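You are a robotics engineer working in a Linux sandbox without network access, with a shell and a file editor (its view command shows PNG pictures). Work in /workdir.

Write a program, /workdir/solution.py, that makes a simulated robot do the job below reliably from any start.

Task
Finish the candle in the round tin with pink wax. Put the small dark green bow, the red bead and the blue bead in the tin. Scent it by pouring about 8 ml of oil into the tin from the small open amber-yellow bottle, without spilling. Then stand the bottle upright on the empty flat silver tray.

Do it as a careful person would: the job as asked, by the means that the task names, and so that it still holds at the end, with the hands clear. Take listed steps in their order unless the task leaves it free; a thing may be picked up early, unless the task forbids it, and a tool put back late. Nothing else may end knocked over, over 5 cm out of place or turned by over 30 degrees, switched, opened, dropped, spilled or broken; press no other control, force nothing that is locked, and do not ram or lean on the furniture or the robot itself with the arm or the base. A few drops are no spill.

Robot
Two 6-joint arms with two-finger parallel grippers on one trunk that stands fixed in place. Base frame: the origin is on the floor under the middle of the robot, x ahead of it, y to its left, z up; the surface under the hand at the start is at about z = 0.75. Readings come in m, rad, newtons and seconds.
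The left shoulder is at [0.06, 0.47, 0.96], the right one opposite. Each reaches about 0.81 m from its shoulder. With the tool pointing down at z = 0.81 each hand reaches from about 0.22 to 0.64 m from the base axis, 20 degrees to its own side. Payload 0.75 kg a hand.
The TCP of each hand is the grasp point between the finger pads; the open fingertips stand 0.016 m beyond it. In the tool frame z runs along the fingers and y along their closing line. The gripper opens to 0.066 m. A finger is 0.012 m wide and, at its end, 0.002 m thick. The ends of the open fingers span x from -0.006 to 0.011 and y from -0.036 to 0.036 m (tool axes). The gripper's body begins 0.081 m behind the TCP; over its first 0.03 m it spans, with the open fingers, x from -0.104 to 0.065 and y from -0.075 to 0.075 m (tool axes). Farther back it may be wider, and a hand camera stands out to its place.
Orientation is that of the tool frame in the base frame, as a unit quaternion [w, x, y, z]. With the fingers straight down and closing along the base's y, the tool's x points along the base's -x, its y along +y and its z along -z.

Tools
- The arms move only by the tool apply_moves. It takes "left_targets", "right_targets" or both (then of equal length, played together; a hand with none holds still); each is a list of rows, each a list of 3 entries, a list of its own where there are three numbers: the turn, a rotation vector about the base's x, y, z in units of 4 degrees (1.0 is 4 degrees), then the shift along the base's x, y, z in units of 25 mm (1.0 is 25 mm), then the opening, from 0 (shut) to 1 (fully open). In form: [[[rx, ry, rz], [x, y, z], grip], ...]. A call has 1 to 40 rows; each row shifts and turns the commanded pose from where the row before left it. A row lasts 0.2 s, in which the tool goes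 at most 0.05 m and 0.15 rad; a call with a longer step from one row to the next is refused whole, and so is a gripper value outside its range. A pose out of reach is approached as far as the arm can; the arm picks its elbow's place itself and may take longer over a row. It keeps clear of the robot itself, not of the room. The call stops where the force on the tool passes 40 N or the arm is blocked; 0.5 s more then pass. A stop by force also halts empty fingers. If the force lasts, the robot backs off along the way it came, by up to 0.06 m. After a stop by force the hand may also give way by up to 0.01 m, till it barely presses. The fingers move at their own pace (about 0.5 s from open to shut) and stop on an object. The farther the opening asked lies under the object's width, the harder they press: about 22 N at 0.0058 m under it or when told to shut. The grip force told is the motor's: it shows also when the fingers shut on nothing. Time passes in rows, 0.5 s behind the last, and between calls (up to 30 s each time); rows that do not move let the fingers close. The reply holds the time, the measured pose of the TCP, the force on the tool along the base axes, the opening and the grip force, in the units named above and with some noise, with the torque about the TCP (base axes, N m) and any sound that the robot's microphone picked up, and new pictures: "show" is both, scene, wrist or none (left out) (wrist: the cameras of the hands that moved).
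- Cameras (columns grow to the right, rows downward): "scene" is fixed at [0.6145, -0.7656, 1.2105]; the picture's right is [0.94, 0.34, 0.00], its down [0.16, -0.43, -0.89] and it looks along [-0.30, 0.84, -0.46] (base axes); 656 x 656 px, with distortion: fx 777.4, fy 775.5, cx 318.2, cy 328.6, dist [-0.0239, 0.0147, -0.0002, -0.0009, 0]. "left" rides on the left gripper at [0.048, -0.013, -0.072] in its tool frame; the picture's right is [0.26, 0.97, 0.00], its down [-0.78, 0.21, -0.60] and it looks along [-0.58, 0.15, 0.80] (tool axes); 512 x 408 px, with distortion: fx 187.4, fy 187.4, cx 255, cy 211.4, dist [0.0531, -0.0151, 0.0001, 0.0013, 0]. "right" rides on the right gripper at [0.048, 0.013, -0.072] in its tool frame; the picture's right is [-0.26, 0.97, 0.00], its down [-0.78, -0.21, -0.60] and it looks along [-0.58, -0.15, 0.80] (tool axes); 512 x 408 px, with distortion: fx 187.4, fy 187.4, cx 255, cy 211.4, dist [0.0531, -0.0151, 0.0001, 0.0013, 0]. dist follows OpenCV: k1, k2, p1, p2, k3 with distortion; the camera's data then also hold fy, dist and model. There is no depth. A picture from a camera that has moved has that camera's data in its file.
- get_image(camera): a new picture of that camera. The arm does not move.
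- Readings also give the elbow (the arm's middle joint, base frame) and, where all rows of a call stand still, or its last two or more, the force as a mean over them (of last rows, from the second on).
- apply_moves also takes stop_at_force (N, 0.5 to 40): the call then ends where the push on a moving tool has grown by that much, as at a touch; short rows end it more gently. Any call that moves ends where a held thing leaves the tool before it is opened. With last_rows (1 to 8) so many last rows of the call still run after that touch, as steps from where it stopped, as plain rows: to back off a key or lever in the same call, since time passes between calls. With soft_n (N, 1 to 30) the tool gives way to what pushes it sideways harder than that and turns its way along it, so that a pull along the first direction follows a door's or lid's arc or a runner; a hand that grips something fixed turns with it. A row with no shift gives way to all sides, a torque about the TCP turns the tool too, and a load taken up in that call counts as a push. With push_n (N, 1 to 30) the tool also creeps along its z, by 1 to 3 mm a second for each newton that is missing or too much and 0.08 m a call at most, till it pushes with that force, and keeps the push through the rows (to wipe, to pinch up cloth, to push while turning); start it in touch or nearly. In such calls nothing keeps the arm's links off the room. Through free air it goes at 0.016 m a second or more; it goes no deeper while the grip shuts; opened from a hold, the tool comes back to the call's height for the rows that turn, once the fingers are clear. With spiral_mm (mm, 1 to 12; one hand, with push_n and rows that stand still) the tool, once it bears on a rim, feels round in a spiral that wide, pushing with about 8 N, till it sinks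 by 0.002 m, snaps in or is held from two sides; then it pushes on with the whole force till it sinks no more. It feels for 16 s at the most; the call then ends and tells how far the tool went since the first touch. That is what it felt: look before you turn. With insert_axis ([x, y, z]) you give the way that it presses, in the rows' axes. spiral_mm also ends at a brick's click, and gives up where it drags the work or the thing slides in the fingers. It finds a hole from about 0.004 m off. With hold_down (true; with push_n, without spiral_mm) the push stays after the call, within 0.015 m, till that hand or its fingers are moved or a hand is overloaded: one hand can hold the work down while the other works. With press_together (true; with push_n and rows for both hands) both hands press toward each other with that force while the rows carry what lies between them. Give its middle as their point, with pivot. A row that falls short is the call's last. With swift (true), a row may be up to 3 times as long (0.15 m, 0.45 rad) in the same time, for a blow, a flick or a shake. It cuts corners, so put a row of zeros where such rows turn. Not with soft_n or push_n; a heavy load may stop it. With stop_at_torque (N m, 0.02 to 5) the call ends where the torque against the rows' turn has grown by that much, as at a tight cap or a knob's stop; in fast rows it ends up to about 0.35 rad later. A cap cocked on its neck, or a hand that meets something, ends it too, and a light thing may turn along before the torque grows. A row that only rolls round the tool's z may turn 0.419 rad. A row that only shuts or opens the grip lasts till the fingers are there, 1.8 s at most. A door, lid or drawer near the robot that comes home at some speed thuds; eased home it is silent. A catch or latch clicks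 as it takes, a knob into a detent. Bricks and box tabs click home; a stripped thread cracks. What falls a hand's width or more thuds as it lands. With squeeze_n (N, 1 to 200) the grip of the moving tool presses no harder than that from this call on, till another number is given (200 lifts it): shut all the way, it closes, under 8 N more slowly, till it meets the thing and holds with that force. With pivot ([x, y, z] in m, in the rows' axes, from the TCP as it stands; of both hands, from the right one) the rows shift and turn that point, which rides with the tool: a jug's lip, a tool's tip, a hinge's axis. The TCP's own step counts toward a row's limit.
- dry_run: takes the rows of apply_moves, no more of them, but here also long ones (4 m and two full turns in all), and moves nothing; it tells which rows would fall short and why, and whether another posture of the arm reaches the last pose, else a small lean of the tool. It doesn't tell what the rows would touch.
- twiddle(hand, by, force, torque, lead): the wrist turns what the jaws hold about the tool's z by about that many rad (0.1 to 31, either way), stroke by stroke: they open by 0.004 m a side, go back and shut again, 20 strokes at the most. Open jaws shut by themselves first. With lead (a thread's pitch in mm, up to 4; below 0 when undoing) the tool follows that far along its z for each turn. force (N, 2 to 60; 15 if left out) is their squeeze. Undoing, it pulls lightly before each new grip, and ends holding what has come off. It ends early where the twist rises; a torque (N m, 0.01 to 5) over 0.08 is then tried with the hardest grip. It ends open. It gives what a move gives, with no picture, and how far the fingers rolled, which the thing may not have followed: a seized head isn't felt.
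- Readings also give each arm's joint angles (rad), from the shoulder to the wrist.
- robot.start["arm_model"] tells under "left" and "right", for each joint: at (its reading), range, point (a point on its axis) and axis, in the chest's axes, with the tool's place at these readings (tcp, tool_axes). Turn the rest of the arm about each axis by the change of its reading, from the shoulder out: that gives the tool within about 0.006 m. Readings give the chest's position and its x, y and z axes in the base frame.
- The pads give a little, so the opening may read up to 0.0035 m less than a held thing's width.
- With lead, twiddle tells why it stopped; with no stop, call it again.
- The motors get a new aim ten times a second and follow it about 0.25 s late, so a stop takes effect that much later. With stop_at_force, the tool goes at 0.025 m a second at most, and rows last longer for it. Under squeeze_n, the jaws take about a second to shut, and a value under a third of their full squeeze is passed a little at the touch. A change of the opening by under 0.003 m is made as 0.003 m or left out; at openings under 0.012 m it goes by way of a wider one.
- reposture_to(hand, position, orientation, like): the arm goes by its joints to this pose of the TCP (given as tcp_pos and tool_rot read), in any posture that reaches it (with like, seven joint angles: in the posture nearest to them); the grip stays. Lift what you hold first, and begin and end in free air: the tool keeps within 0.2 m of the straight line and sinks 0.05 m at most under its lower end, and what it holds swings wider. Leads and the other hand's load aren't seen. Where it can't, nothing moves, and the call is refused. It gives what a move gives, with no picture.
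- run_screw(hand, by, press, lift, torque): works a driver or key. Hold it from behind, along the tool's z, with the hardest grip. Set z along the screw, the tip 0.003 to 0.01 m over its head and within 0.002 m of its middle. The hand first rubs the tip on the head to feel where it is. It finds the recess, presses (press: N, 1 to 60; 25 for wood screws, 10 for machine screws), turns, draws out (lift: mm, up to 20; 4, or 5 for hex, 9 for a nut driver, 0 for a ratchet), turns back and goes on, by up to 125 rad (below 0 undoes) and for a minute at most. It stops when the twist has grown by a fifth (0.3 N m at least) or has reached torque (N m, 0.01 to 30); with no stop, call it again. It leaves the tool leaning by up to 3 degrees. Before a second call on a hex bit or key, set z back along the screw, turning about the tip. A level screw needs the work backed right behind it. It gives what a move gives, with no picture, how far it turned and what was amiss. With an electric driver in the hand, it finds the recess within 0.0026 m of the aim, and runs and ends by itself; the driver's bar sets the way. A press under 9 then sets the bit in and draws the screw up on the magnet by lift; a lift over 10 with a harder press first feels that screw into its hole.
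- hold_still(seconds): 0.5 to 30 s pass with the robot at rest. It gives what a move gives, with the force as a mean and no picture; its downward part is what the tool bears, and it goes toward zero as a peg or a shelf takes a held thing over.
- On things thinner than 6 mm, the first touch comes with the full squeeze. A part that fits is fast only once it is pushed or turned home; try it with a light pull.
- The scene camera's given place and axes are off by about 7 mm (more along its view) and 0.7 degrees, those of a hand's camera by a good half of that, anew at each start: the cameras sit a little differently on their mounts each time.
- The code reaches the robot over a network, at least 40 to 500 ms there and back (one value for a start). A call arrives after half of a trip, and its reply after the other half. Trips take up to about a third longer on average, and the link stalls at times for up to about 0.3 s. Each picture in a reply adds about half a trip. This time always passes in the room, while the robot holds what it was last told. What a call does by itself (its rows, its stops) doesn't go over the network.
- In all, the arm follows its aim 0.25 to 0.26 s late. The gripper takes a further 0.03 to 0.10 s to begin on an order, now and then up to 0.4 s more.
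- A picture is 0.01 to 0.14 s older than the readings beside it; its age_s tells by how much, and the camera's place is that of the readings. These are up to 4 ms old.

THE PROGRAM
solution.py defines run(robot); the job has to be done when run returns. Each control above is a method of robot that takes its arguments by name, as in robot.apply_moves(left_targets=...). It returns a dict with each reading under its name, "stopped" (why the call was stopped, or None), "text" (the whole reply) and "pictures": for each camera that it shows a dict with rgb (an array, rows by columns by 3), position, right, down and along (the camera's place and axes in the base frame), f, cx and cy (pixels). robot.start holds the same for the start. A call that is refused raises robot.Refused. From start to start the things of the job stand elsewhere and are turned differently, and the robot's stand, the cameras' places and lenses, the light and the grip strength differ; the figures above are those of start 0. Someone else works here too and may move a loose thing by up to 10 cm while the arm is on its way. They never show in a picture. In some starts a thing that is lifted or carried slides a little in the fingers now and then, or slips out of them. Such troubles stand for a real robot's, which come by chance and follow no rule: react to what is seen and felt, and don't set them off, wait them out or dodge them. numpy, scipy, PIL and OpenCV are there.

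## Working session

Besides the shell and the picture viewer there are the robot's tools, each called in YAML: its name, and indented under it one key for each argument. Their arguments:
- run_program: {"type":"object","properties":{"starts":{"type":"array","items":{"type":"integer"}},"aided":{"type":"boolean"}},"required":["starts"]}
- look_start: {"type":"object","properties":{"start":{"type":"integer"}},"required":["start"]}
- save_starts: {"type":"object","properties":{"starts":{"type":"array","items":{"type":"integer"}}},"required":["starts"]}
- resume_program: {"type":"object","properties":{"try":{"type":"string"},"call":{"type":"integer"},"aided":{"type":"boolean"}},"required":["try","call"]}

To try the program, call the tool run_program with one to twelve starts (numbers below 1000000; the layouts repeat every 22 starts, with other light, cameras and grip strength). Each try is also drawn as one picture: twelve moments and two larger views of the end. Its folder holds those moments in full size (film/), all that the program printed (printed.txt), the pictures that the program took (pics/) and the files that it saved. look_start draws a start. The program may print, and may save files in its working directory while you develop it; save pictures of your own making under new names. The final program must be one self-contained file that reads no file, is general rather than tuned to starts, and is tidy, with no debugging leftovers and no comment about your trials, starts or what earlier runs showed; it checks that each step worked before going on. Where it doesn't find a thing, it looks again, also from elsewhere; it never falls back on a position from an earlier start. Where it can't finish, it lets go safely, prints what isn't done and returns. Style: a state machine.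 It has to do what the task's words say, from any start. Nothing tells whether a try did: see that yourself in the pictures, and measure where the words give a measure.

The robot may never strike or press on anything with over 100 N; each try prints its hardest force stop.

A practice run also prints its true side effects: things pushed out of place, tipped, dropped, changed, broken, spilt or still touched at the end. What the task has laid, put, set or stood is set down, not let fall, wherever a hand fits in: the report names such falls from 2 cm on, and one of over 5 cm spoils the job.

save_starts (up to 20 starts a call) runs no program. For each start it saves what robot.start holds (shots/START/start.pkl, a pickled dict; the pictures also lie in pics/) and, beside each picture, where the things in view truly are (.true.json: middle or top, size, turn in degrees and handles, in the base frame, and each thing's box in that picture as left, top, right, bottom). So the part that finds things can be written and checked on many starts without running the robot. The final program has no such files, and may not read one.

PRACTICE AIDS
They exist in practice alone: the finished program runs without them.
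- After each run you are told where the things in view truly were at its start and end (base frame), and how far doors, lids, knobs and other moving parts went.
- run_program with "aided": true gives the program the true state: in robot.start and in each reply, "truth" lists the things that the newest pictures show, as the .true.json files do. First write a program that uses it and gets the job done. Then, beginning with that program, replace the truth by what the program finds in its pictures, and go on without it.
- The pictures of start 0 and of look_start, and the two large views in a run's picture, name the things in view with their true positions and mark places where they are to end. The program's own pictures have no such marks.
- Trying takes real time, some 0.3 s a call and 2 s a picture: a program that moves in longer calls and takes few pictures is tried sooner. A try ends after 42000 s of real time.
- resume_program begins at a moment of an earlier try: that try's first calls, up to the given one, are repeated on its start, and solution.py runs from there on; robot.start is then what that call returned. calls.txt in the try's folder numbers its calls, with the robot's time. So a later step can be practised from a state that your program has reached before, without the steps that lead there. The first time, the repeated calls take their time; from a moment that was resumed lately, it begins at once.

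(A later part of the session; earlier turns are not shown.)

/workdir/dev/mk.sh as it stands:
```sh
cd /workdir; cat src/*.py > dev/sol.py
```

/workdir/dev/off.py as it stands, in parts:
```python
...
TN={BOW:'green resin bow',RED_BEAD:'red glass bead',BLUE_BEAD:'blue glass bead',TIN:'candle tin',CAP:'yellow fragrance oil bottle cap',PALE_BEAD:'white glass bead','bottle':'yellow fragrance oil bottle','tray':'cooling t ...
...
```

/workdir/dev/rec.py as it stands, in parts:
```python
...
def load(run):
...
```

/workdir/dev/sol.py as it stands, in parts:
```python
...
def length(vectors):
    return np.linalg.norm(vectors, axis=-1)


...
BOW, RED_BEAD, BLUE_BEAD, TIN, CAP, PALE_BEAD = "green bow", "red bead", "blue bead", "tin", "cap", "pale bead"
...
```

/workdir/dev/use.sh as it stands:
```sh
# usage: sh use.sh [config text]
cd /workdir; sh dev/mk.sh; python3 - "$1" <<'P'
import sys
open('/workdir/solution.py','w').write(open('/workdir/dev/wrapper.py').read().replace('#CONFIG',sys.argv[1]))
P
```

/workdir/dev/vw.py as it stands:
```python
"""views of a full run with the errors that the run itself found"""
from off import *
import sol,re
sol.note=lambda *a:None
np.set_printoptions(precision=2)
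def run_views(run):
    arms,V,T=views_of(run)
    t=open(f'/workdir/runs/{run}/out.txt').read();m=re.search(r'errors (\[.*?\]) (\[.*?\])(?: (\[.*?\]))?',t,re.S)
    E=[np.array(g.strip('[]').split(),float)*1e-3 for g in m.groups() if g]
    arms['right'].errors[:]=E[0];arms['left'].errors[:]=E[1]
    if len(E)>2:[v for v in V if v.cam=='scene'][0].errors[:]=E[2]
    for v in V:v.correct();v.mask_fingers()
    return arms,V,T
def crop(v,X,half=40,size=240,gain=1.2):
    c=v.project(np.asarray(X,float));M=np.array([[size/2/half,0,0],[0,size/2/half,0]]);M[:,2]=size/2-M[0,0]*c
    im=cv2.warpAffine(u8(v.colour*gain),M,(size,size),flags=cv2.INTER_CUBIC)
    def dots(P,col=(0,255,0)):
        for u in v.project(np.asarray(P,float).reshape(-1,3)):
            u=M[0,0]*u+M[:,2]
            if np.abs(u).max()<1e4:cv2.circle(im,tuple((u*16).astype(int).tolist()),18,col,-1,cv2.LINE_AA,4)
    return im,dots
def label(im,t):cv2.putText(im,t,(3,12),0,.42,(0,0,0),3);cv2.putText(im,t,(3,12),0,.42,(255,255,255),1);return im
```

View /workdir/viz/drop1.png

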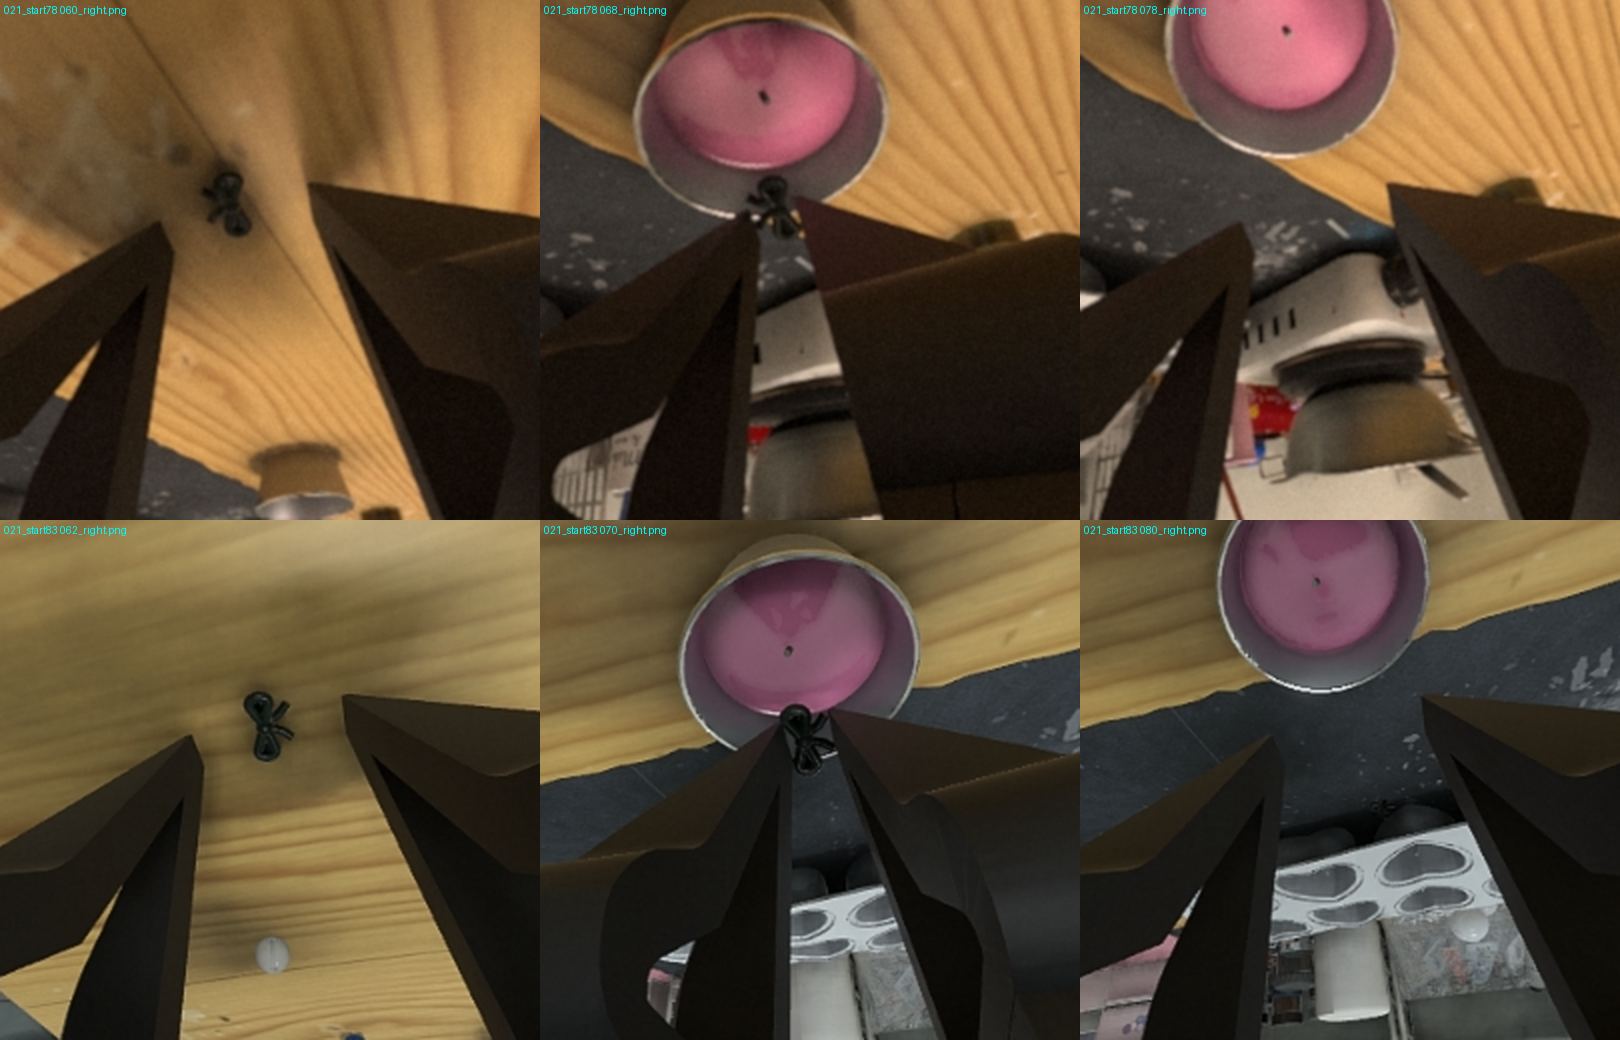

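View /workdir/viz/drop.png

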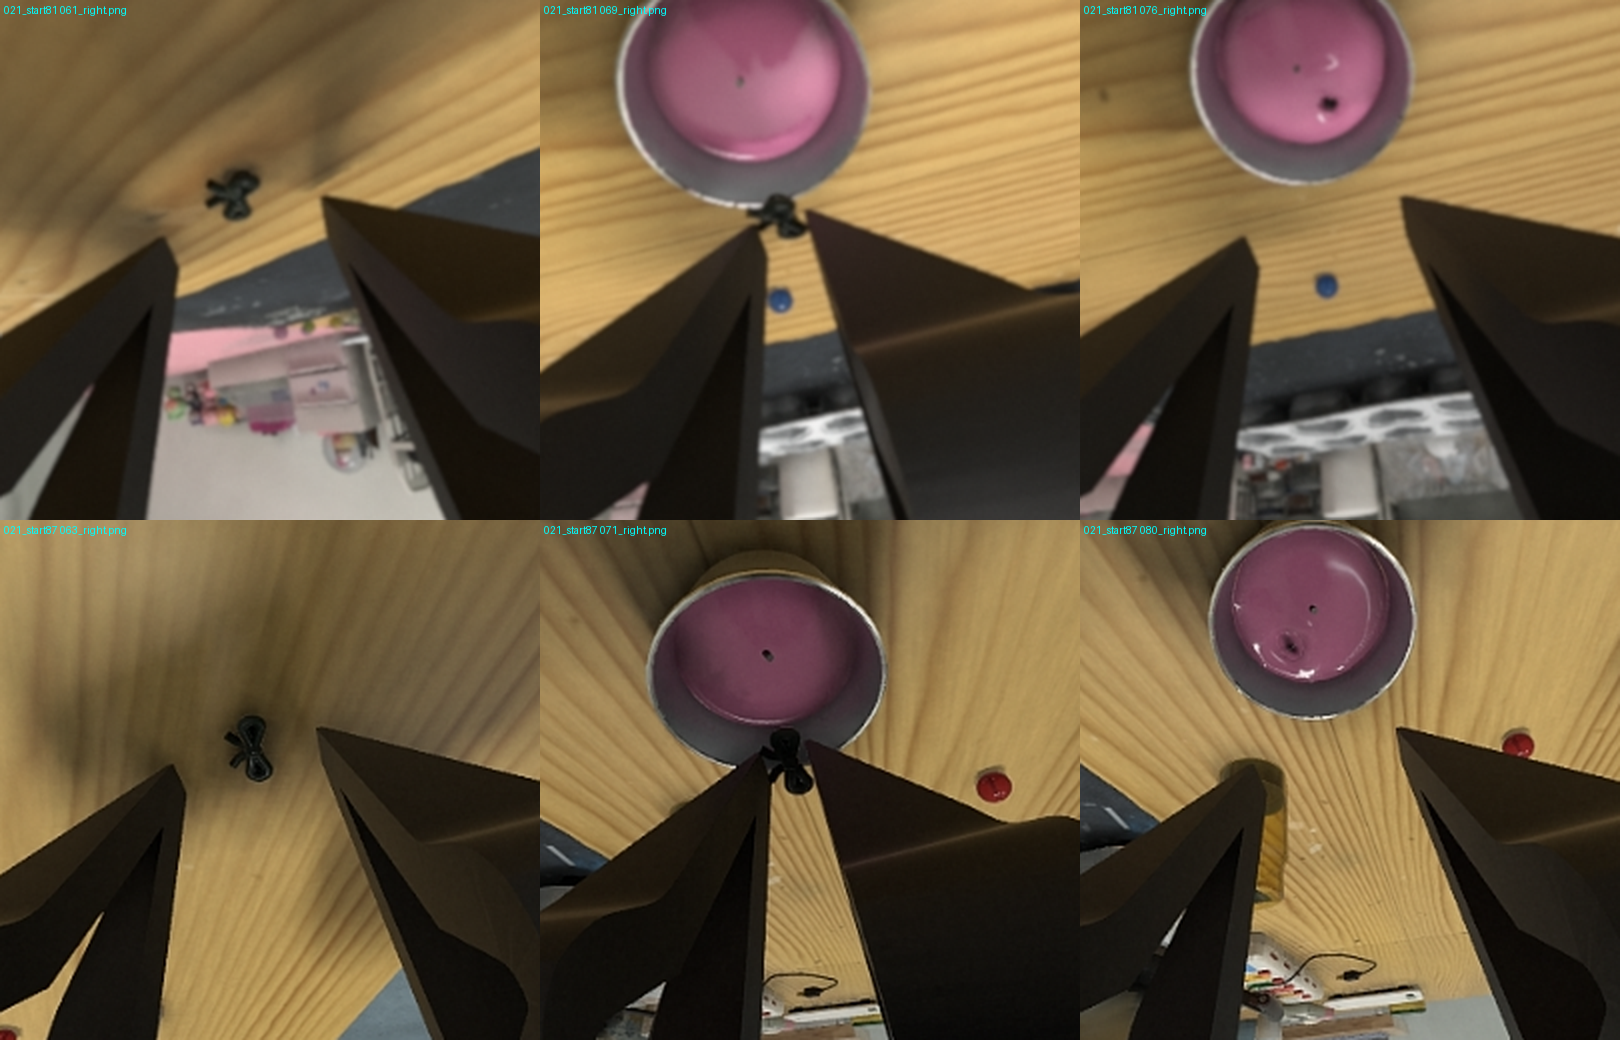

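```bash
cd /workdir/dev; cat wrapper.py; cat hist.py; cat nips.py; cat brief.py
```

```text
import sys
sys.path.insert(0,'/workdir/dev')
import sol, numpy as np, time, pickle, os
from rec import Rec
np.set_printoptions(precision=2,suppress=True,linewidth=200)
RESUME=None
def patch(job):pass
#CONFIG
def run(robot):
    robot=Rec(robot);f=open('out.txt','w',buffering=1);t0=time.process_time();states={}
    def note(*a):
        if a[0]=='==':
            robot.tag=a[1]+':'+str(a[2])
            states.setdefault(robot.n,pickle.dumps((a[1],{k:v for k,v in job.__dict__.items() if k not in('robot','arms','arm') and not callable(v)},[{k:v for k,v in x.__dict__.items() if k!='robot'} for x in job.arms],job.arms.index(job.arm))))
            pickle.dump(states,open('states.pkl','wb'))
        print(*a,*(['call',robot.n,'cpu %.0f'%(time.process_time()-t0)] if a[0]=='==' else []),file=f)
        if a[0]=='  POUR' and robot.start.get('truth'):
            t={t['name']:t for t in robot.get_image(camera='scene')['truth']}
            b,n=t.get('yellow fragrance oil bottle'),t.get('candle tin')
            if b and n:
                arm=job.arm;p,R=arm.pose;ax=R@job.hold.axis;h=sol.unit(ax*[1,1,0]);c=np.array(b['centre'])
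                lip=c+ax*sol.BOTTLE_HEIGHT/2-[0,0,sol.NECK_RADIUS];d=lip-n['centre']
                print('  TRUE tilt',b['tilt'],'lip onward %.1f aside %.1f over rim %.1f'%(d@h*1e3,np.cross(h,d)[2]*1e3,(lip[2]-.776)*1e3),file=f)
    sol.note=note
    if RESUME:robot.start={**robot.start,'pictures':{}}
    job=sol.Job(robot)
    if RESUME:
        name,d,arms,i=pickle.loads(pickle.load(open(f'/workdir/runs/{RESUME[0]}/states.pkl','rb'))[RESUME[1]])
        job.__dict__.update(d);job.arm=job.arms[i]
        for a,x in zip(job.arms,arms):a.__dict__.update(x)
        def resumed():
            del job.survey;return getattr(job,name)
        job.survey=resumed
    patch(job);job.run()
"""true motion of things through an aided run"""
from vw import *
run=sys.argv[1];L=load(run);last={}
for i,e in enumerate(L):
    for t in e['r'].get('truth') or []:
        k=[k for k,n in TN.items() if n==t['name']]
        if k and k[0] in sys.argv[2].split(','):
            c=np.array(t['centre']);k=k[0]
            if k not in last or length(c-last[k])>.0015:print(i,e['tag'],k,c*1e3,t.get('tilt'));last[k]=c
from vw import *
import re
for d in sorted(sum([glob.glob('/workdir/runs/%s_*'%p) for p in sys.argv[1:]],[])):
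    run=os.path.basename(d);S=pickle.load(open(d+'/states.pkl','rb'));L=load(run);calls=sorted(S)
    downs=re.findall(r'== nip (.*?) (?:left|right) call (\d+).*?(?:  down \[(.*?)\]\n  closed (\S+)|TROUBLE)',open(d+'/out.txt').read(),re.S)
    for name,c,dn,w in downs:
        if name!=BOW or not dn:continue
        c=int(c);n,j,arms,i=pickle.loads(S[c]);R=j['axes'];h=math.atan2(R[1,1],R[0,1])-math.pi/2
        tr=[t for e in L[c:c+14] for t in e['r'].get('truth') or [] if t['name']==TN[BOW]]
        t0=[t for t in tr if t['centre'][2]<.76]
        wrap=lambda a:(a+90)%180-90
        dn=np.array(dn.split(),float)@rot(2,h)
        print(run,'L%d'%(int(run.split('start')[1])%22),'head %4.0f lean %2.0f yaw-head %4.0f seen-yaw %4.0f'%(np.degrees(h),np.degrees(math.acos(-R[2,2])),wrap(tr[0]['yaw']-np.degrees(h)),wrap(np.degrees(j['room'].headings[BOW])-tr[0]['yaw'])),'down',dn.round(1),w,'pushed',((np.array(t0[-1]['centre'])-tr[0]['centre'])@rot(2,h)*1e3).round(0)[:2],t0[-1]['yaw']-tr[0]['yaw'])
import sys,glob,re
for d in sorted(glob.glob('/workdir/runs/%s_*'%sys.argv[1]),key=lambda d:int(d.split('start')[1])):
    print('---',d.split('/')[-1],'layout',int(d.split('start')[1])%22)
    L=open(d+'/out.txt').read().split('\n')
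    print(' '.join(l.split()[1][:4]+(l.split()[-5][0].upper() if l.split()[1]=='approach' else '') for l in L if l.startswith('==')))
    for l in L:
        if re.match(r'TROUBLE|  TRUE',l):print(l[:200])
        elif l.startswith('  OIL'):print(l.split('expected')[0],end='')
        elif l.startswith('  POUR'):print(l.split('lip')[0],end='')
    print()
```

```bash
cd /workdir/dev; cp final_solution.py fallback_021.py; cat rec.py; sh use.sh "
def patch(job):
    drop=job.drop
    def d():
        arm=job.arm;send=arm.send
        def s(*a,**k):
            send(*a,**k)
            t={t['name']:t for t in job.robot.get_image(camera=arm.side)['truth']}
            b,n=t.get('green resin bow'),t.get('candle tin')
            p,R=arm.pose
            sol.note('   step w %.1f'%(arm.width*1e3),'nip',(p+R@sol.NIP-job.room.places['tin'])*1e3,'bow',b and n and (np.array(b['centre'])-[*n['centre'][:2],.75])*1e3,b and (b.get('tilt'),b['yaw']),'tin',n and np.array(n['centre'])*1e3)
        arm.send=s
        try:drop()
        except sol.Trouble as e:sol.note('TROUBLE',e)
        return None
    d.__name__='drop';job.drop=d
"
```

```text
"""dev only: records calls and replies"""
import pickle,cv2,numpy as np,time
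class Rec:
    def __init__(s,robot):
        s._r=robot;s.start=robot.start;s.Refused=robot.Refused;s.log=[];s._f=open('log.pkl','wb');s._add('start',{},robot.start);s.tag='';s.last=robot.start
    def _add(s,name,kw,r):
        d=dict(r);d['pictures']={k:{**p,'rgb':cv2.imencode('.png',p['rgb'],[cv2.IMWRITE_PNG_COMPRESSION,1])[1]} for k,p in r.get('pictures',{}).items()}
        pickle.dump(dict(name=name,kw=kw,r=d,tag=getattr(s,'tag','') if name!='start' else ''),s._f);s._f.flush();s.n=s.__dict__.get('n',-1)+1
    def __getattr__(s,name):
        f=getattr(s._r,name)
        def g(*a,**kw):
            r=f(*a,**kw);s._add(name,kw,r);s.last=r;return r
        return g
def load(run):
    o=[];f=open(f'/workdir/runs/{run}/log.pkl','rb')
    while True:
        try:e=pickle.load(f)
        except Exception:break
        for p in e['r']['pictures'].values():p['rgb']=cv2.imdecode(p['rgb'],1)
        o.append(e)
    return o
```

run_program:
  starts: [78,83]
  aided: true

```text
start 78: the program ran to its end; ended at 131 s after 76 calls; force stops 0; side effects: none; picture: runs/022_start78/film.png
truly, at the start (base frame, m): green resin bow middle [0.509, -0.351, 0.752], turned 69.0 degrees; candle tin middle [0.574, -0.16, 0.763], turned -108.0 degrees; red glass bead middle [0.272, -0.158, 0.757], turned -11.0 degrees; blue glass bead middle [0.409, -0.151, 0.757], turned 113.0 degrees; yellow fragrance oil bottle middle [0.564, -0.011, 0.783], turned -120.0 degrees; cooling tray middle [0.476, 0.197, 0.756], turned 98.0 degrees; white glass bead middle [0.48, -0.31, 0.757], turned -90.0 degrees; tweezers leaf middle [0.655, -0.4, 0.755], turned to -0.0 degrees (shut 6.0, open 0.0); steel tweezers middle [0.668, -0.408, 0.754], turned 1.0 degrees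; yellow fragrance oil bottle cap middle [0.36, -0.09, 0.757], turned -90.0 degrees; hot plate dial middle [0.625, -0.021, 0.778], turned to 0.0 degrees (shut 0.0, open 243.0); pink glass bead middle [0.794, -0.433, 0.757], turned -50.0 degrees
truly, at the end (base frame, m): green resin bow middle [0.582, -0.152, 0.759], turned 55.0 degrees; candle tin middle [0.574, -0.16, 0.763], turned -108.0 degrees; red glass bead middle [0.272, -0.158, 0.757], turned -11.0 degrees; blue glass bead middle [0.409, -0.151, 0.757], turned 113.0 degrees; yellow fragrance oil bottle middle [0.564, -0.011, 0.783], turned -120.0 degrees; cooling tray middle [0.476, 0.197, 0.756], turned 98.0 degrees; hot plate dial middle [0.625, -0.021, 0.778], turned to 0.0 degrees (shut 0.0, open 243.0); white glass bead middle [0.48, -0.31, 0.757], turned -90.0 degrees; steel stirring spoon middle [0.678, 0.011, 0.858], turned 28.0 degrees; hot plate middle [0.71, 0.016, 0.785], turned -91.0 degrees; steel melting pot middle [0.669, 0.029, 0.85], turned -97.0 degrees; silicone heart mould middle [0.806, -0.204, 0.766], turned -86.0 degrees; yellow fragrance oil bottle cap middle [0.36, -0.09, 0.757], turned -90.0 degrees; tweezers leaf middle [0.655, -0.4, 0.755], turned to -0.0 degrees (shut 6.0, open 0.0); steel tweezers middle [0.668, -0.408, 0.754], turned 1.0 degrees; orange paintbrush middle [0.886, 0.009, 0.848], turned -99.0 degrees
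truly, parts that move: tweezers leaf turns from 6 (shut) to 0 (open) degrees: -0 at the start, -0 to -0 on the way, -0 at the end; hot plate dial turns from 0 (shut) to 243 (open) degrees: 0 at the start, 0 to 0 on the way, 0 at the end; blue socket button slides from 0 (shut) to 3 (open) mm: -0 at the start, -0 to -0 on the way, -0 at the end; green socket button slides from 0 (shut) to 3 (open) mm: -0 at the start, -0 to -0 on the way, -0 at the end; red socket button slides from 0 (shut) to 3 (open) mm: -0 at the start, -0 to -0 on the way, -0 at the end; yellow socket button slides from 0 (shut) to 3 (open) mm: -0 at the start, -0 to -0 on the way, -0 at the end; kitchen scale tare button slides from 0 (shut) to 2 (open) mm: -0 at the start, -0 to -0 on the way, -0 at the end
not done: the red bead is not in the tin
not done: the blue bead is not in the tin
not done: 0.0 ml of 8 ml of oil are poured
not done: the bottle does not stand on the tray

start 83: the program ran to its end; ended at 135 s after 74 calls; force stops 0; side effects: none; picture: runs/022_start83/film.png
truly, at the start (base frame, m): green resin bow middle [0.384, -0.289, 0.752], turned 176.0 degrees; candle tin middle [0.587, -0.189, 0.763], turned -11.0 degrees; red glass bead middle [0.317, -0.228, 0.757], turned -132.0 degrees; blue glass bead middle [0.574, -0.286, 0.757], turned -35.0 degrees; yellow fragrance oil bottle middle [0.568, -0.06, 0.783], turned 11.0 degrees; cooling tray middle [0.474, 0.094, 0.756], turned 88.0 degrees; yellow fragrance oil bottle cap middle [0.36, -0.09, 0.757], turned -90.0 degrees; hot plate dial middle [0.625, -0.021, 0.778], turned to 0.0 degrees (shut 0.0, open 243.0); steel stirring spoon middle [0.678, 0.011, 0.858], turned 28.0 degrees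; steel melting pot middle [0.669, 0.029, 0.85], turned -97.0 degrees; white glass bead middle [0.48, -0.31, 0.757], turned -90.0 degrees; hot plate middle [0.71, 0.016, 0.785], turned -91.0 degrees; blue socket button middle [0.676, 0.242, 0.781], slid to -0.0 (shut 0.0, open 0.003)
truly, at the end (base frame, m): green resin bow middle [0.597, -0.189, 0.761], turned -179.0 degrees; candle tin middle [0.587, -0.189, 0.763], turned -11.0 degrees; red glass bead middle [0.317, -0.228, 0.757], turned -132.0 degrees; blue glass bead middle [0.574, -0.286, 0.757], turned -35.0 degrees; yellow fragrance oil bottle middle [0.568, -0.06, 0.783], turned 11.0 degrees; cooling tray middle [0.474, 0.094, 0.756], turned 88.0 degrees; hot plate dial middle [0.625, -0.021, 0.778], turned to 0.0 degrees (shut 0.0, open 243.0); white glass bead middle [0.48, -0.31, 0.757], turned -90.0 degrees; silicone heart mould middle [0.806, -0.204, 0.766], turned -86.0 degrees; steel stirring spoon middle [0.678, 0.011, 0.858], turned 28.0 degrees; tweezers leaf middle [0.655, -0.4, 0.755], turned to -0.0 degrees (shut 6.0, open 0.0); hot plate middle [0.71, 0.016, 0.785], turned -91.0 degrees; steel melting pot middle [0.669, 0.029, 0.85], turned -97.0 degrees; steel tweezers middle [0.668, -0.408, 0.754], turned 1.0 degrees; yellow fragrance oil bottle cap middle [0.36, -0.09, 0.757], turned -90.0 degrees; curled wax shaving middle [0.703, -0.433, 0.751], turned -67.0 degrees
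truly, parts that move: hot plate dial turns from 0 (shut) to 243 (open) degrees: 0 at the start, 0 to 0 on the way, 0 at the end; blue socket button slides from 0 (shut) to 3 (open) mm: -0 at the start, -0 to -0 on the way, -0 at the end; tweezers leaf turns from 6 (shut) to 0 (open) degrees: -0 at the start, -0 to -0 on the way, -0 at the end; yellow socket button slides from 0 (shut) to 3 (open) mm: -0 at the start, -0 to -0 on the way, -0 at the end; green socket button slides from 0 (shut) to 3 (open) mm: -0 at the start, -0 to -0 on the way, -0 at the end; red socket button slides from 0 (shut) to 3 (open) mm: -0 at the start, -0 to -0 on the way, -0 at the end; kitchen scale tare button slides from 0 (shut) to 2 (open) mm: -0 at the start, -0 to -0 on the way, -0 at the end
not done: the red bead is not in the tin
not done: the blue bead is not in the tin
not done: 0.0 ml of 8 ml of oil are poured
not done: the bottle does not stand on the tray
```

```bash
cd /workdir/runs; for d in 022_start78 022_start83; do sed -n '/== approach/,$p' $d/out.txt; done; cat /workdir/dev/waxset.py
```

```text
== approach green bow right call 41 cpu 11
  travel 32 [-5.23 -1.52 -8.32] [ 0.19  0.56  1.6   0.2   0.94 -1.23] top 1.006
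  see green bow right [ 516.87 -350.86] moved [0.4  0.65] 1.99
== nip green bow right call 43 cpu 11
  reach [ 1.16 -0.29  1.08]
  see green bow right [ 517.02 -350.84] moved [0.16 0.02] 1.93
  reach [-0.45  0.28  0.27]
  see green bow right [ 517.52 -350.68] moved [0.5  0.16] 1.96
  reach [-0.95  0.12  0.27]
  down [ 0.29 -0.27  2.29]
  closed 0.0118
== deliver green bow right call 55 cpu 12
  see bottle scene [570.7  -11.41] moved [-1.52 -0.57] 0.93
  NOT SEEN tin scene [465.87 -88.49] moved [-115.52   72.08] 0.07
  see tray scene [486. 208.] moved [0. 8.] 0.64
  see red bead scene [ 280.13 -156.54] moved [0.51 1.96] 2.24
  see blue bead scene [ 416.77 -151.83] moved [-0.16 -1.  ] 1.81
== drop green bow right call 56 cpu 12
   step w 11.8 nip [ 6.63  8.19 44.73] bow [ 6.  8. 38.] (20, 59.0) tin [ 574. -160.  763.]
  travel 25 [-0.72  0.74 -3.49] [ 0.45  0.85  1.18  0.44  0.73 -0.87] top 0.816
  see tin right [ 582.51 -160.4 ] moved [1.12 0.17] 0.5
   step w 11.8 nip [ 7.33  5.67 45.29] bow [ 6.  5. 37.] (20, 60.0) tin [ 574. -160.  763.]
   step w 11.8 nip [ 7.44  6.31 46.23] bow [ 7.  6. 39.] (20, 60.0) tin [ 574. -160.  763.]
   step w 11.8 nip [ 7.25  7.84 49.05] bow [ 7.  7. 41.] (20, 60.0) tin [ 574. -160.  763.]
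  reach [-0.12  0.55  0.85]
   step w 11.8 nip [ 6.47  5.85 30.89] bow [ 6.  6. 22.] (20, 61.0) tin [ 574. -160.  763.]
   step w 11.8 nip [ 8.6   8.28 30.44] bow [ 8.  8. 22.] (21, 61.0) tin [ 574. -160.  763.]
  reach [1.05 0.86 2.21]
   step w 18.7 nip [ 9.85  8.72 30.74] bow [8. 8. 9.] (16, 55.0) tin [ 574. -160.  763.]
   step w 18.7 nip [ 8.96  8.58 68.77] bow [8. 8. 9.] (16, 55.0) tin [ 574. -160.  763.]
   step w 37.8 nip [ 8.98  7.08 69.51] bow [8. 8. 9.] (16, 55.0) tin [ 574. -160.  763.]
  wax green bow 1741 106
== approach green bow right call 41 cpu 11
  travel 28 [-1.24 -2.11 -7.16] [ 0.49  0.35  1.97 -0.    0.84  0.5 ] top 1.006
  see green bow right [ 387.   -290.29] moved [0.4  0.56] 2.0
== nip green bow right call 43 cpu 11
  reach [-0.21  0.95 -0.31]
  see green bow right [ 387.  -290.3] moved [ 0. -0.] 2.03
  reach [ 0.12 -1.24 -0.82]
  see green bow right [ 386.89 -290.18] moved [-0.12  0.12] 2.03
  reach [0.69 0.6  1.07]
  down [1.76 1.2  1.15]
  closed 0.0118
== deliver green bow right call 55 cpu 11
  see bottle scene [570.93 -58.7 ] moved [-0.28  1.56] 0.87
  see tin scene [ 590.06 -188.68] moved [2.23 0.85] 0.85
  see tray scene [478. 100.] moved [0. 4.] 0.64
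  NOT SEEN red bead scene False moved False 0.0
  see blue bead scene [ 576.81 -286.76] moved [-0.05  0.47] 1.99
== drop green bow right call 56 cpu 12
   step w 11.8 nip [ 8.89 -1.28 42.51] bow [ 6.  0. 38.] (19, -179.0) tin [ 587. -189.  763.]
  travel 30 [-1.51 -1.17 -5.24] [ 0.54  0.89  1.06 -0.23  0.92  0.65] top 0.815
  see tin right [ 588.52 -189.55] moved [ 0.7  -0.02] 0.68
   step w 11.8 nip [ 8.06 -0.06 41.66] bow [ 5.  0. 39.] (18, -177.0) tin [ 587. -189.  763.]
   step w 11.8 nip [10.48  0.34 46.41] bow [ 8.  0. 43.] (19, -179.0) tin [ 587. -189.  763.]
  reach [ 0.03  0.29 -1.34]
   step w 11.8 nip [12.14  0.08 32.55] bow [ 9.  0. 29.] (19, -180.0) tin [ 587. -189.  763.]
   step w 11.8 nip [10.89 -0.42 27.12] bow [ 8.  0. 24.] (19, -180.0) tin [ 587. -189.  763.]
  reach [ 0.34 -0.46 -0.63]
   step w 18.8 nip [10.18 -0.84 25.84] bow [10.  0. 11.] (25, -179.0) tin [ 587. -189.  763.]
   step w 18.8 nip [ 8.93  1.51 66.37] bow [10.  0. 11.] (25, -179.0) tin [ 587. -189.  763.]
   step w 37.8 nip [ 9.35  1.71 68.17] bow [10.  0. 11.] (25, -179.0) tin [ 587. -189.  763.]
  wax green bow 1741 98
"""rectified wax pictures at the end of each drop (and the one before the release)"""
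from vw import *
def waxes(run):
    f=f'/workdir/dev/cache/wax_{run}.pkl'
    if os.path.exists(f):return pickle.load(open(f,'rb'))
    arms,V,T=run_views(run);S=pickle.load(open(f'/workdir/runs/{run}/states.pkl','rb'));out=[]
    calls=sorted(S)
    for c,c2 in zip(calls,calls[1:]):
        n,d,_,_=pickle.loads(S[c]);n2,d2,_,_=pickle.loads(S[c2])
        if n!='drop' or n2 not in('choose','recover'):continue
        vs=[v for v in V if c<v.i<=c2 and v.cam!='scene']
        if len(vs)<2:continue
        tin=d2['room'].places[TIN];P=lattice(np.arange(-32,32.1,.5),np.arange(-32,32.1,.5),[0]).reshape(129,129,3)+[*tin[:2],WAX_LEVEL]
        tr={k:np.array(t['centre']) for t in vs[-1].truth or [] for k,nn in TN.items() if nn==t['name']}
        out.append(dict(run=run,name=d['target'],ims=[(sample(v.colour,v.project(P)),v.shows(P)) for v in vs[-2:]],tr=tr,ok=n2))
    pickle.dump(out,open(f,'wb'));return out
ALL=[os.path.basename(d) for d in sorted(glob.glob('/workdir/runs/0[12]*')) if os.path.exists(d+'/states.pkl') and os.path.basename(d)[:3] not in('018','014','016','011','010')]
if __name__=='__main__':
    ims=[]
    for run in ALL:
        try:W=waxes(run)
        except Exception as e:print(run,repr(e));continue
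        for w in W:
            if w['name']==BOW:
                im=u8(w['ims'][1][0]);ims.append(label(cv2.resize(im,(160,160)),run[1:3]+'_'+run[9:]+' %s'%(round(w['tr'][BOW][2]*1e3) if BOW in w['tr'] else '-')))
    while len(ims)%7:ims.append(0*ims[0])
    cv2.imwrite('/workdir/viz/wax.png',np.vstack([np.hstack(ims[i:i+7]) for i in range(0,len(ims),7)]))
```

```bash
cd /workdir; cat > solution.py <<'E'
import numpy as np
def run(robot):
    print({k:v for k,v in robot.start.items() if k.startswith('right') or k=='t'})
    for cam in ('right','scene'):
        r=robot.get_image(camera=cam)
        for t in r['truth']:
            if 'bow' in t['name'] or 'tin' in t['name']:print(cam,t)
E
```

```text
(no output)
```

resume_program:
  try: "021_start78"
  call: 58
  aided: true

```text
start 78: the program ran to its end; ended at 121 s after 2 calls; force stops 0; side effects: bow is still touched; bow does not stay where it was left; picture: runs/023_start78/film.png
truly, at the start (base frame, m): green resin bow middle [0.509, -0.351, 0.752], turned 69.0 degrees; candle tin middle [0.574, -0.16, 0.763], turned -108.0 degrees; red glass bead middle [0.272, -0.158, 0.757], turned -11.0 degrees; blue glass bead middle [0.409, -0.151, 0.757], turned 113.0 degrees; yellow fragrance oil bottle middle [0.564, -0.011, 0.783], turned -120.0 degrees; cooling tray middle [0.476, 0.197, 0.756], turned 98.0 degrees; white glass bead middle [0.48, -0.31, 0.757], turned -90.0 degrees; tweezers leaf middle [0.655, -0.4, 0.755], turned to -0.0 degrees (shut 6.0, open 0.0); steel tweezers middle [0.668, -0.408, 0.754], turned 1.0 degrees; yellow fragrance oil bottle cap middle [0.36, -0.09, 0.757], turned -90.0 degrees; hot plate dial middle [0.625, -0.021, 0.778], turned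 to 0.0 degrees (shut 0.0, open 243.0); pink glass bead middle [0.794, -0.433, 0.757], turned -50.0 degrees
truly, at the end (base frame, m): green resin bow middle [0.579, -0.151, 0.769], turned 61.0 degrees; candle tin middle [0.574, -0.16, 0.763], turned -108.0 degrees; red glass bead middle [0.272, -0.158, 0.757], turned -11.0 degrees; blue glass bead middle [0.409, -0.151, 0.757], turned 113.0 degrees; yellow fragrance oil bottle middle [0.564, -0.011, 0.783], turned -120.0 degrees; cooling tray middle [0.476, 0.197, 0.756], turned 98.0 degrees; hot plate dial middle [0.625, -0.021, 0.778], turned to 0.0 degrees (shut 0.0, open 243.0); white glass bead middle [0.48, -0.31, 0.757], turned -90.0 degrees; steel stirring spoon middle [0.678, 0.011, 0.858], turned 28.0 degrees; hot plate middle [0.71, 0.016, 0.785], turned -91.0 degrees; yellow fragrance oil bottle cap middle [0.36, -0.09, 0.757], turned -90.0 degrees; steel melting pot middle [0.669, 0.029, 0.85], turned -97.0 degrees; silicone heart mould middle [0.806, -0.204, 0.766], turned -86.0 degrees; steel tweezers middle [0.668, -0.408, 0.754], turned 1.0 degrees; orange paintbrush middle [0.886, 0.009, 0.848], turned -99.0 degrees; bag of wax granules middle [0.938, -0.131, 0.786]
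truly, parts that move: tweezers leaf turns from 6 (shut) to 0 (open) degrees: -0 at the start, -0 to -0 on the way, -0 at the end; hot plate dial turns from 0 (shut) to 243 (open) degrees: 0 at the start, 0 to 0 on the way, 0 at the end; blue socket button slides from 0 (shut) to 3 (open) mm: -0 at the start, -0 to -0 on the way, -0 at the end; green socket button slides from 0 (shut) to 3 (open) mm: -0 at the start, -0 to -0 on the way, -0 at the end; red socket button slides from 0 (shut) to 3 (open) mm: -0 at the start, -0 to -0 on the way, -0 at the end; kitchen scale tare button slides from 0 (shut) to 2 (open) mm: -0 at the start, -0 to -0 on the way, -0 at the end; pink table drawer slides from 0 (shut) to 210 (open) mm: 0 at the start, 0 to 0 on the way, 0 at the end
{'t': 120.0, 'right_tcp_pos': [0.5766, -0.1526, 0.7821], 'right_tool_rot': [0.19, -0.497, 0.836, 0.134], 'right_ft_force': [3.1, 1.5, 5.4], 'right_ft_torque': [-0.18, 0.32, 0.19], 'right_gripper_width': 0.0118, 'right_grasp_force': 13.5, 'right_joint angles': [0.456, 0.888, 0.0, 1.178, 0.436, 0.754, -0.89], 'right_elbow': [0.303, -0.351, 1.1029], "right joints allow a turn about the tool's z of": [3.84, -2.094]}
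right {'name': 'green resin bow', 'centre': [0.579, -0.151, 0.769], 'size': [0.02, 0.012, 0.005], 'yaw': 61.0, 'tilt': 20, 'foot_top_z': [0.763, 0.775]}
right {'name': 'candle tin', 'centre': [0.574, -0.16, 0.763], 'size': [0.058, 0.056, 0.026], 'yaw': -108.0, 'tilt': 0, 'foot_top_z': [0.75, 0.776]}
right {'name': 'steel melting pot', 'centre': [0.669, 0.029, 0.85], 'size': [0.148, 0.287, 0.06], 'yaw': -97.0, 'tilt': 0, 'foot_top_z': [0.82, 0.88], 'handles': [[0.579, 0.04, 0.875]]}
scene {'name': 'green resin bow', 'centre': [0.579, -0.151, 0.769], 'size': [0.02, 0.012, 0.005], 'yaw': 61.0, 'tilt': 20, 'foot_top_z': [0.763, 0.774]}
scene {'name': 'candle tin', 'centre': [0.574, -0.16, 0.763], 'size': [0.058, 0.056, 0.026], 'yaw': -108.0, 'tilt': 0, 'foot_top_z': [0.75, 0.776]}
scene {'name': 'steel melting pot', 'centre': [0.669, 0.029, 0.85], 'size': [0.148, 0.287, 0.06], 'yaw': -97.0, 'tilt': 0, 'foot_top_z': [0.82, 0.88], 'handles': [[0.579, 0.04, 0.875]]}
```

resume_program:
  try: "021_start78"
  call: 59
  aided: true

```text
start 78: the program ran to its end; ended at 123 s after 2 calls; force stops 0; side effects: none; picture: runs/024_start78/film.png
truly, at the start (base frame, m): green resin bow middle [0.509, -0.351, 0.752], turned 69.0 degrees; candle tin middle [0.574, -0.16, 0.763], turned -108.0 degrees; red glass bead middle [0.272, -0.158, 0.757], turned -11.0 degrees; blue glass bead middle [0.409, -0.151, 0.757], turned 113.0 degrees; yellow fragrance oil bottle middle [0.564, -0.011, 0.783], turned -120.0 degrees; cooling tray middle [0.476, 0.197, 0.756], turned 98.0 degrees; white glass bead middle [0.48, -0.31, 0.757], turned -90.0 degrees; tweezers leaf middle [0.655, -0.4, 0.755], turned to -0.0 degrees (shut 6.0, open 0.0); steel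 tweezers middle [0.668, -0.408, 0.754], turned 1.0 degrees; yellow fragrance oil bottle cap middle [0.36, -0.09, 0.757], turned -90.0 degrees; hot plate dial middle [0.625, -0.021, 0.778], turned to 0.0 degrees (shut 0.0, open 243.0); pink glass bead middle [0.794, -0.433, 0.757], turned -50.0 degrees
truly, at the end (base frame, m): candle tin middle [0.574, -0.16, 0.763], turned -108.0 degrees; red glass bead middle [0.272, -0.158, 0.757], turned -11.0 degrees; blue glass bead middle [0.409, -0.151, 0.757], turned 113.0 degrees; yellow fragrance oil bottle middle [0.564, -0.011, 0.783], turned -120.0 degrees; cooling tray middle [0.476, 0.197, 0.756], turned 98.0 degrees; white glass bead middle [0.48, -0.31, 0.757], turned -90.0 degrees; steel stirring spoon middle [0.678, 0.011, 0.858], turned 28.0 degrees; hot plate middle [0.71, 0.016, 0.785], turned -91.0 degrees; yellow fragrance oil bottle cap middle [0.36, -0.09, 0.757], turned -90.0 degrees; steel melting pot middle [0.669, 0.029, 0.85], turned -97.0 degrees; silicone heart mould middle [0.806, -0.204, 0.766], turned -86.0 degrees; steel tweezers middle [0.668, -0.408, 0.754], turned 1.0 degrees; orange paintbrush middle [0.886, 0.009, 0.848], turned -99.0 degrees; bag of wax granules middle [0.938, -0.131, 0.786]; tissue roll middle [0.933, -0.255, 0.797], turned -90.0 degrees; brush mug middle [0.928, 0.0, 0.8], turned -90.0 degrees
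truly, parts that move: tweezers leaf turns from 6 (shut) to 0 (open) degrees: -0 at the start, -0 to -0 on the way, -0 at the end; hot plate dial turns from 0 (shut) to 243 (open) degrees: 0 at the start, 0 to 0 on the way, 0 at the end
{'t': 121.8, 'right_tcp_pos': [0.5766, -0.1531, 0.7803], 'right_tool_rot': [0.192, -0.494, 0.837, 0.136], 'right_ft_force': [-5.2, -1.8, 3.3], 'right_mean force': [1.28, 1.15, 3.92], 'right_ft_torque': [0.08, -0.22, -0.16], 'right_gripper_width': 0.0187, 'right_grasp_force': 0.1, 'right_joint angles': [0.454, 0.888, 0.0, 1.187, 0.449, 0.742, -0.897], 'right_elbow': [0.3031, -0.352, 1.1029], "right joints allow a turn about the tool's z of": [3.84, -2.094]}
right {'name': 'green resin bow', 'centre': [0.744, -0.06, 0.752], 'size': [0.02, 0.012, 0.005], 'yaw': -10.0, 'tilt': 180, 'foot_top_z': [0.75, 0.755]}
right {'name': 'candle tin', 'centre': [0.574, -0.16, 0.763], 'size': [0.058, 0.056, 0.026], 'yaw': -108.0, 'tilt': 0, 'foot_top_z': [0.75, 0.776]}
right {'name': 'steel melting pot', 'centre': [0.669, 0.029, 0.85], 'size': [0.148, 0.287, 0.06], 'yaw': -97.0, 'tilt': 0, 'foot_top_z': [0.82, 0.88], 'handles': [[0.579, 0.04, 0.875]]}
scene {'name': 'candle tin', 'centre': [0.574, -0.16, 0.763], 'size': [0.058, 0.056, 0.026], 'yaw': -108.0, 'tilt': 0, 'foot_top_z': [0.75, 0.776]}
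scene {'name': 'steel melting pot', 'centre': [0.669, 0.029, 0.85], 'size': [0.148, 0.287, 0.06], 'yaw': -97.0, 'tilt': 0, 'foot_top_z': [0.82, 0.88], 'handles': [[0.579, 0.04, 0.875]]}
```

```bash
cd /workdir/dev; cat > bowrest.py <<'E'
from vw import *
import sys
def loadlite(run):
    o=[];f=open(f'/workdir/runs/{run}/log.pkl','rb')
    while True:
        try:e=pickle.load(f)
        except Exception:break
        e['r']['pictures']=list(e['r']['pictures']);o.append(e)
    return o
for d in sorted(glob.glob('/workdir/runs/0[012]*')):
    if not os.path.exists(d+'/log.pkl'):continue
    run=os.path.basename(d);L=loadlite(run)
    idx=[i for i,e in enumerate(L) if e['tag']=='drop:green bow']
    if not idx:continue
    def rel(e):
        t={t['name']:t for t in e['r'].get('truth') or []}
        b,n=t.get(TN[BOW]),t.get(TN[TIN])
        if not(b and n):return None
        o=(np.array(b['centre'])-[*n['centre'][:2],.75])*1e3
        return 'r %4.1f z %4.1f tilt %3d rad %3d'%(length(o[:2]),o[2],b['tilt'],abs((b['yaw']-np.degrees(math.atan2(o[1],o[0]))+90)%180-90))
    op=[i for i in idx if L[i]['name']=='apply_moves' and max(L[i]['r']['left_grasp_force'],L[i]['r']['right_grasp_force'])<3]
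    if not op:continue
    i=op[0]
    last=[rel(e) for e in L[i:] if rel(e)]
    print(run,'|',rel(L[i-1]),'|',rel(L[i]),'|',rel(L[idx[-1]]),'|',last[-1] if last else None)
E
python3 bowrest.py
```

```text
Traceback (most recent call last):
  File "/workdir/dev/bowrest.py", line 12, in <module>
    run=os.path.basename(d);L=loadlite(run)
                              ~~~~~~~~^^^^^
  File "/workdir/dev/bowrest.py", line 8, in loadlite
    e['r']['pictures']=list(e['r']['pictures']);o.append(e)
                            ~^^^^^
TypeError: list indices must be integers or slices, not str
```

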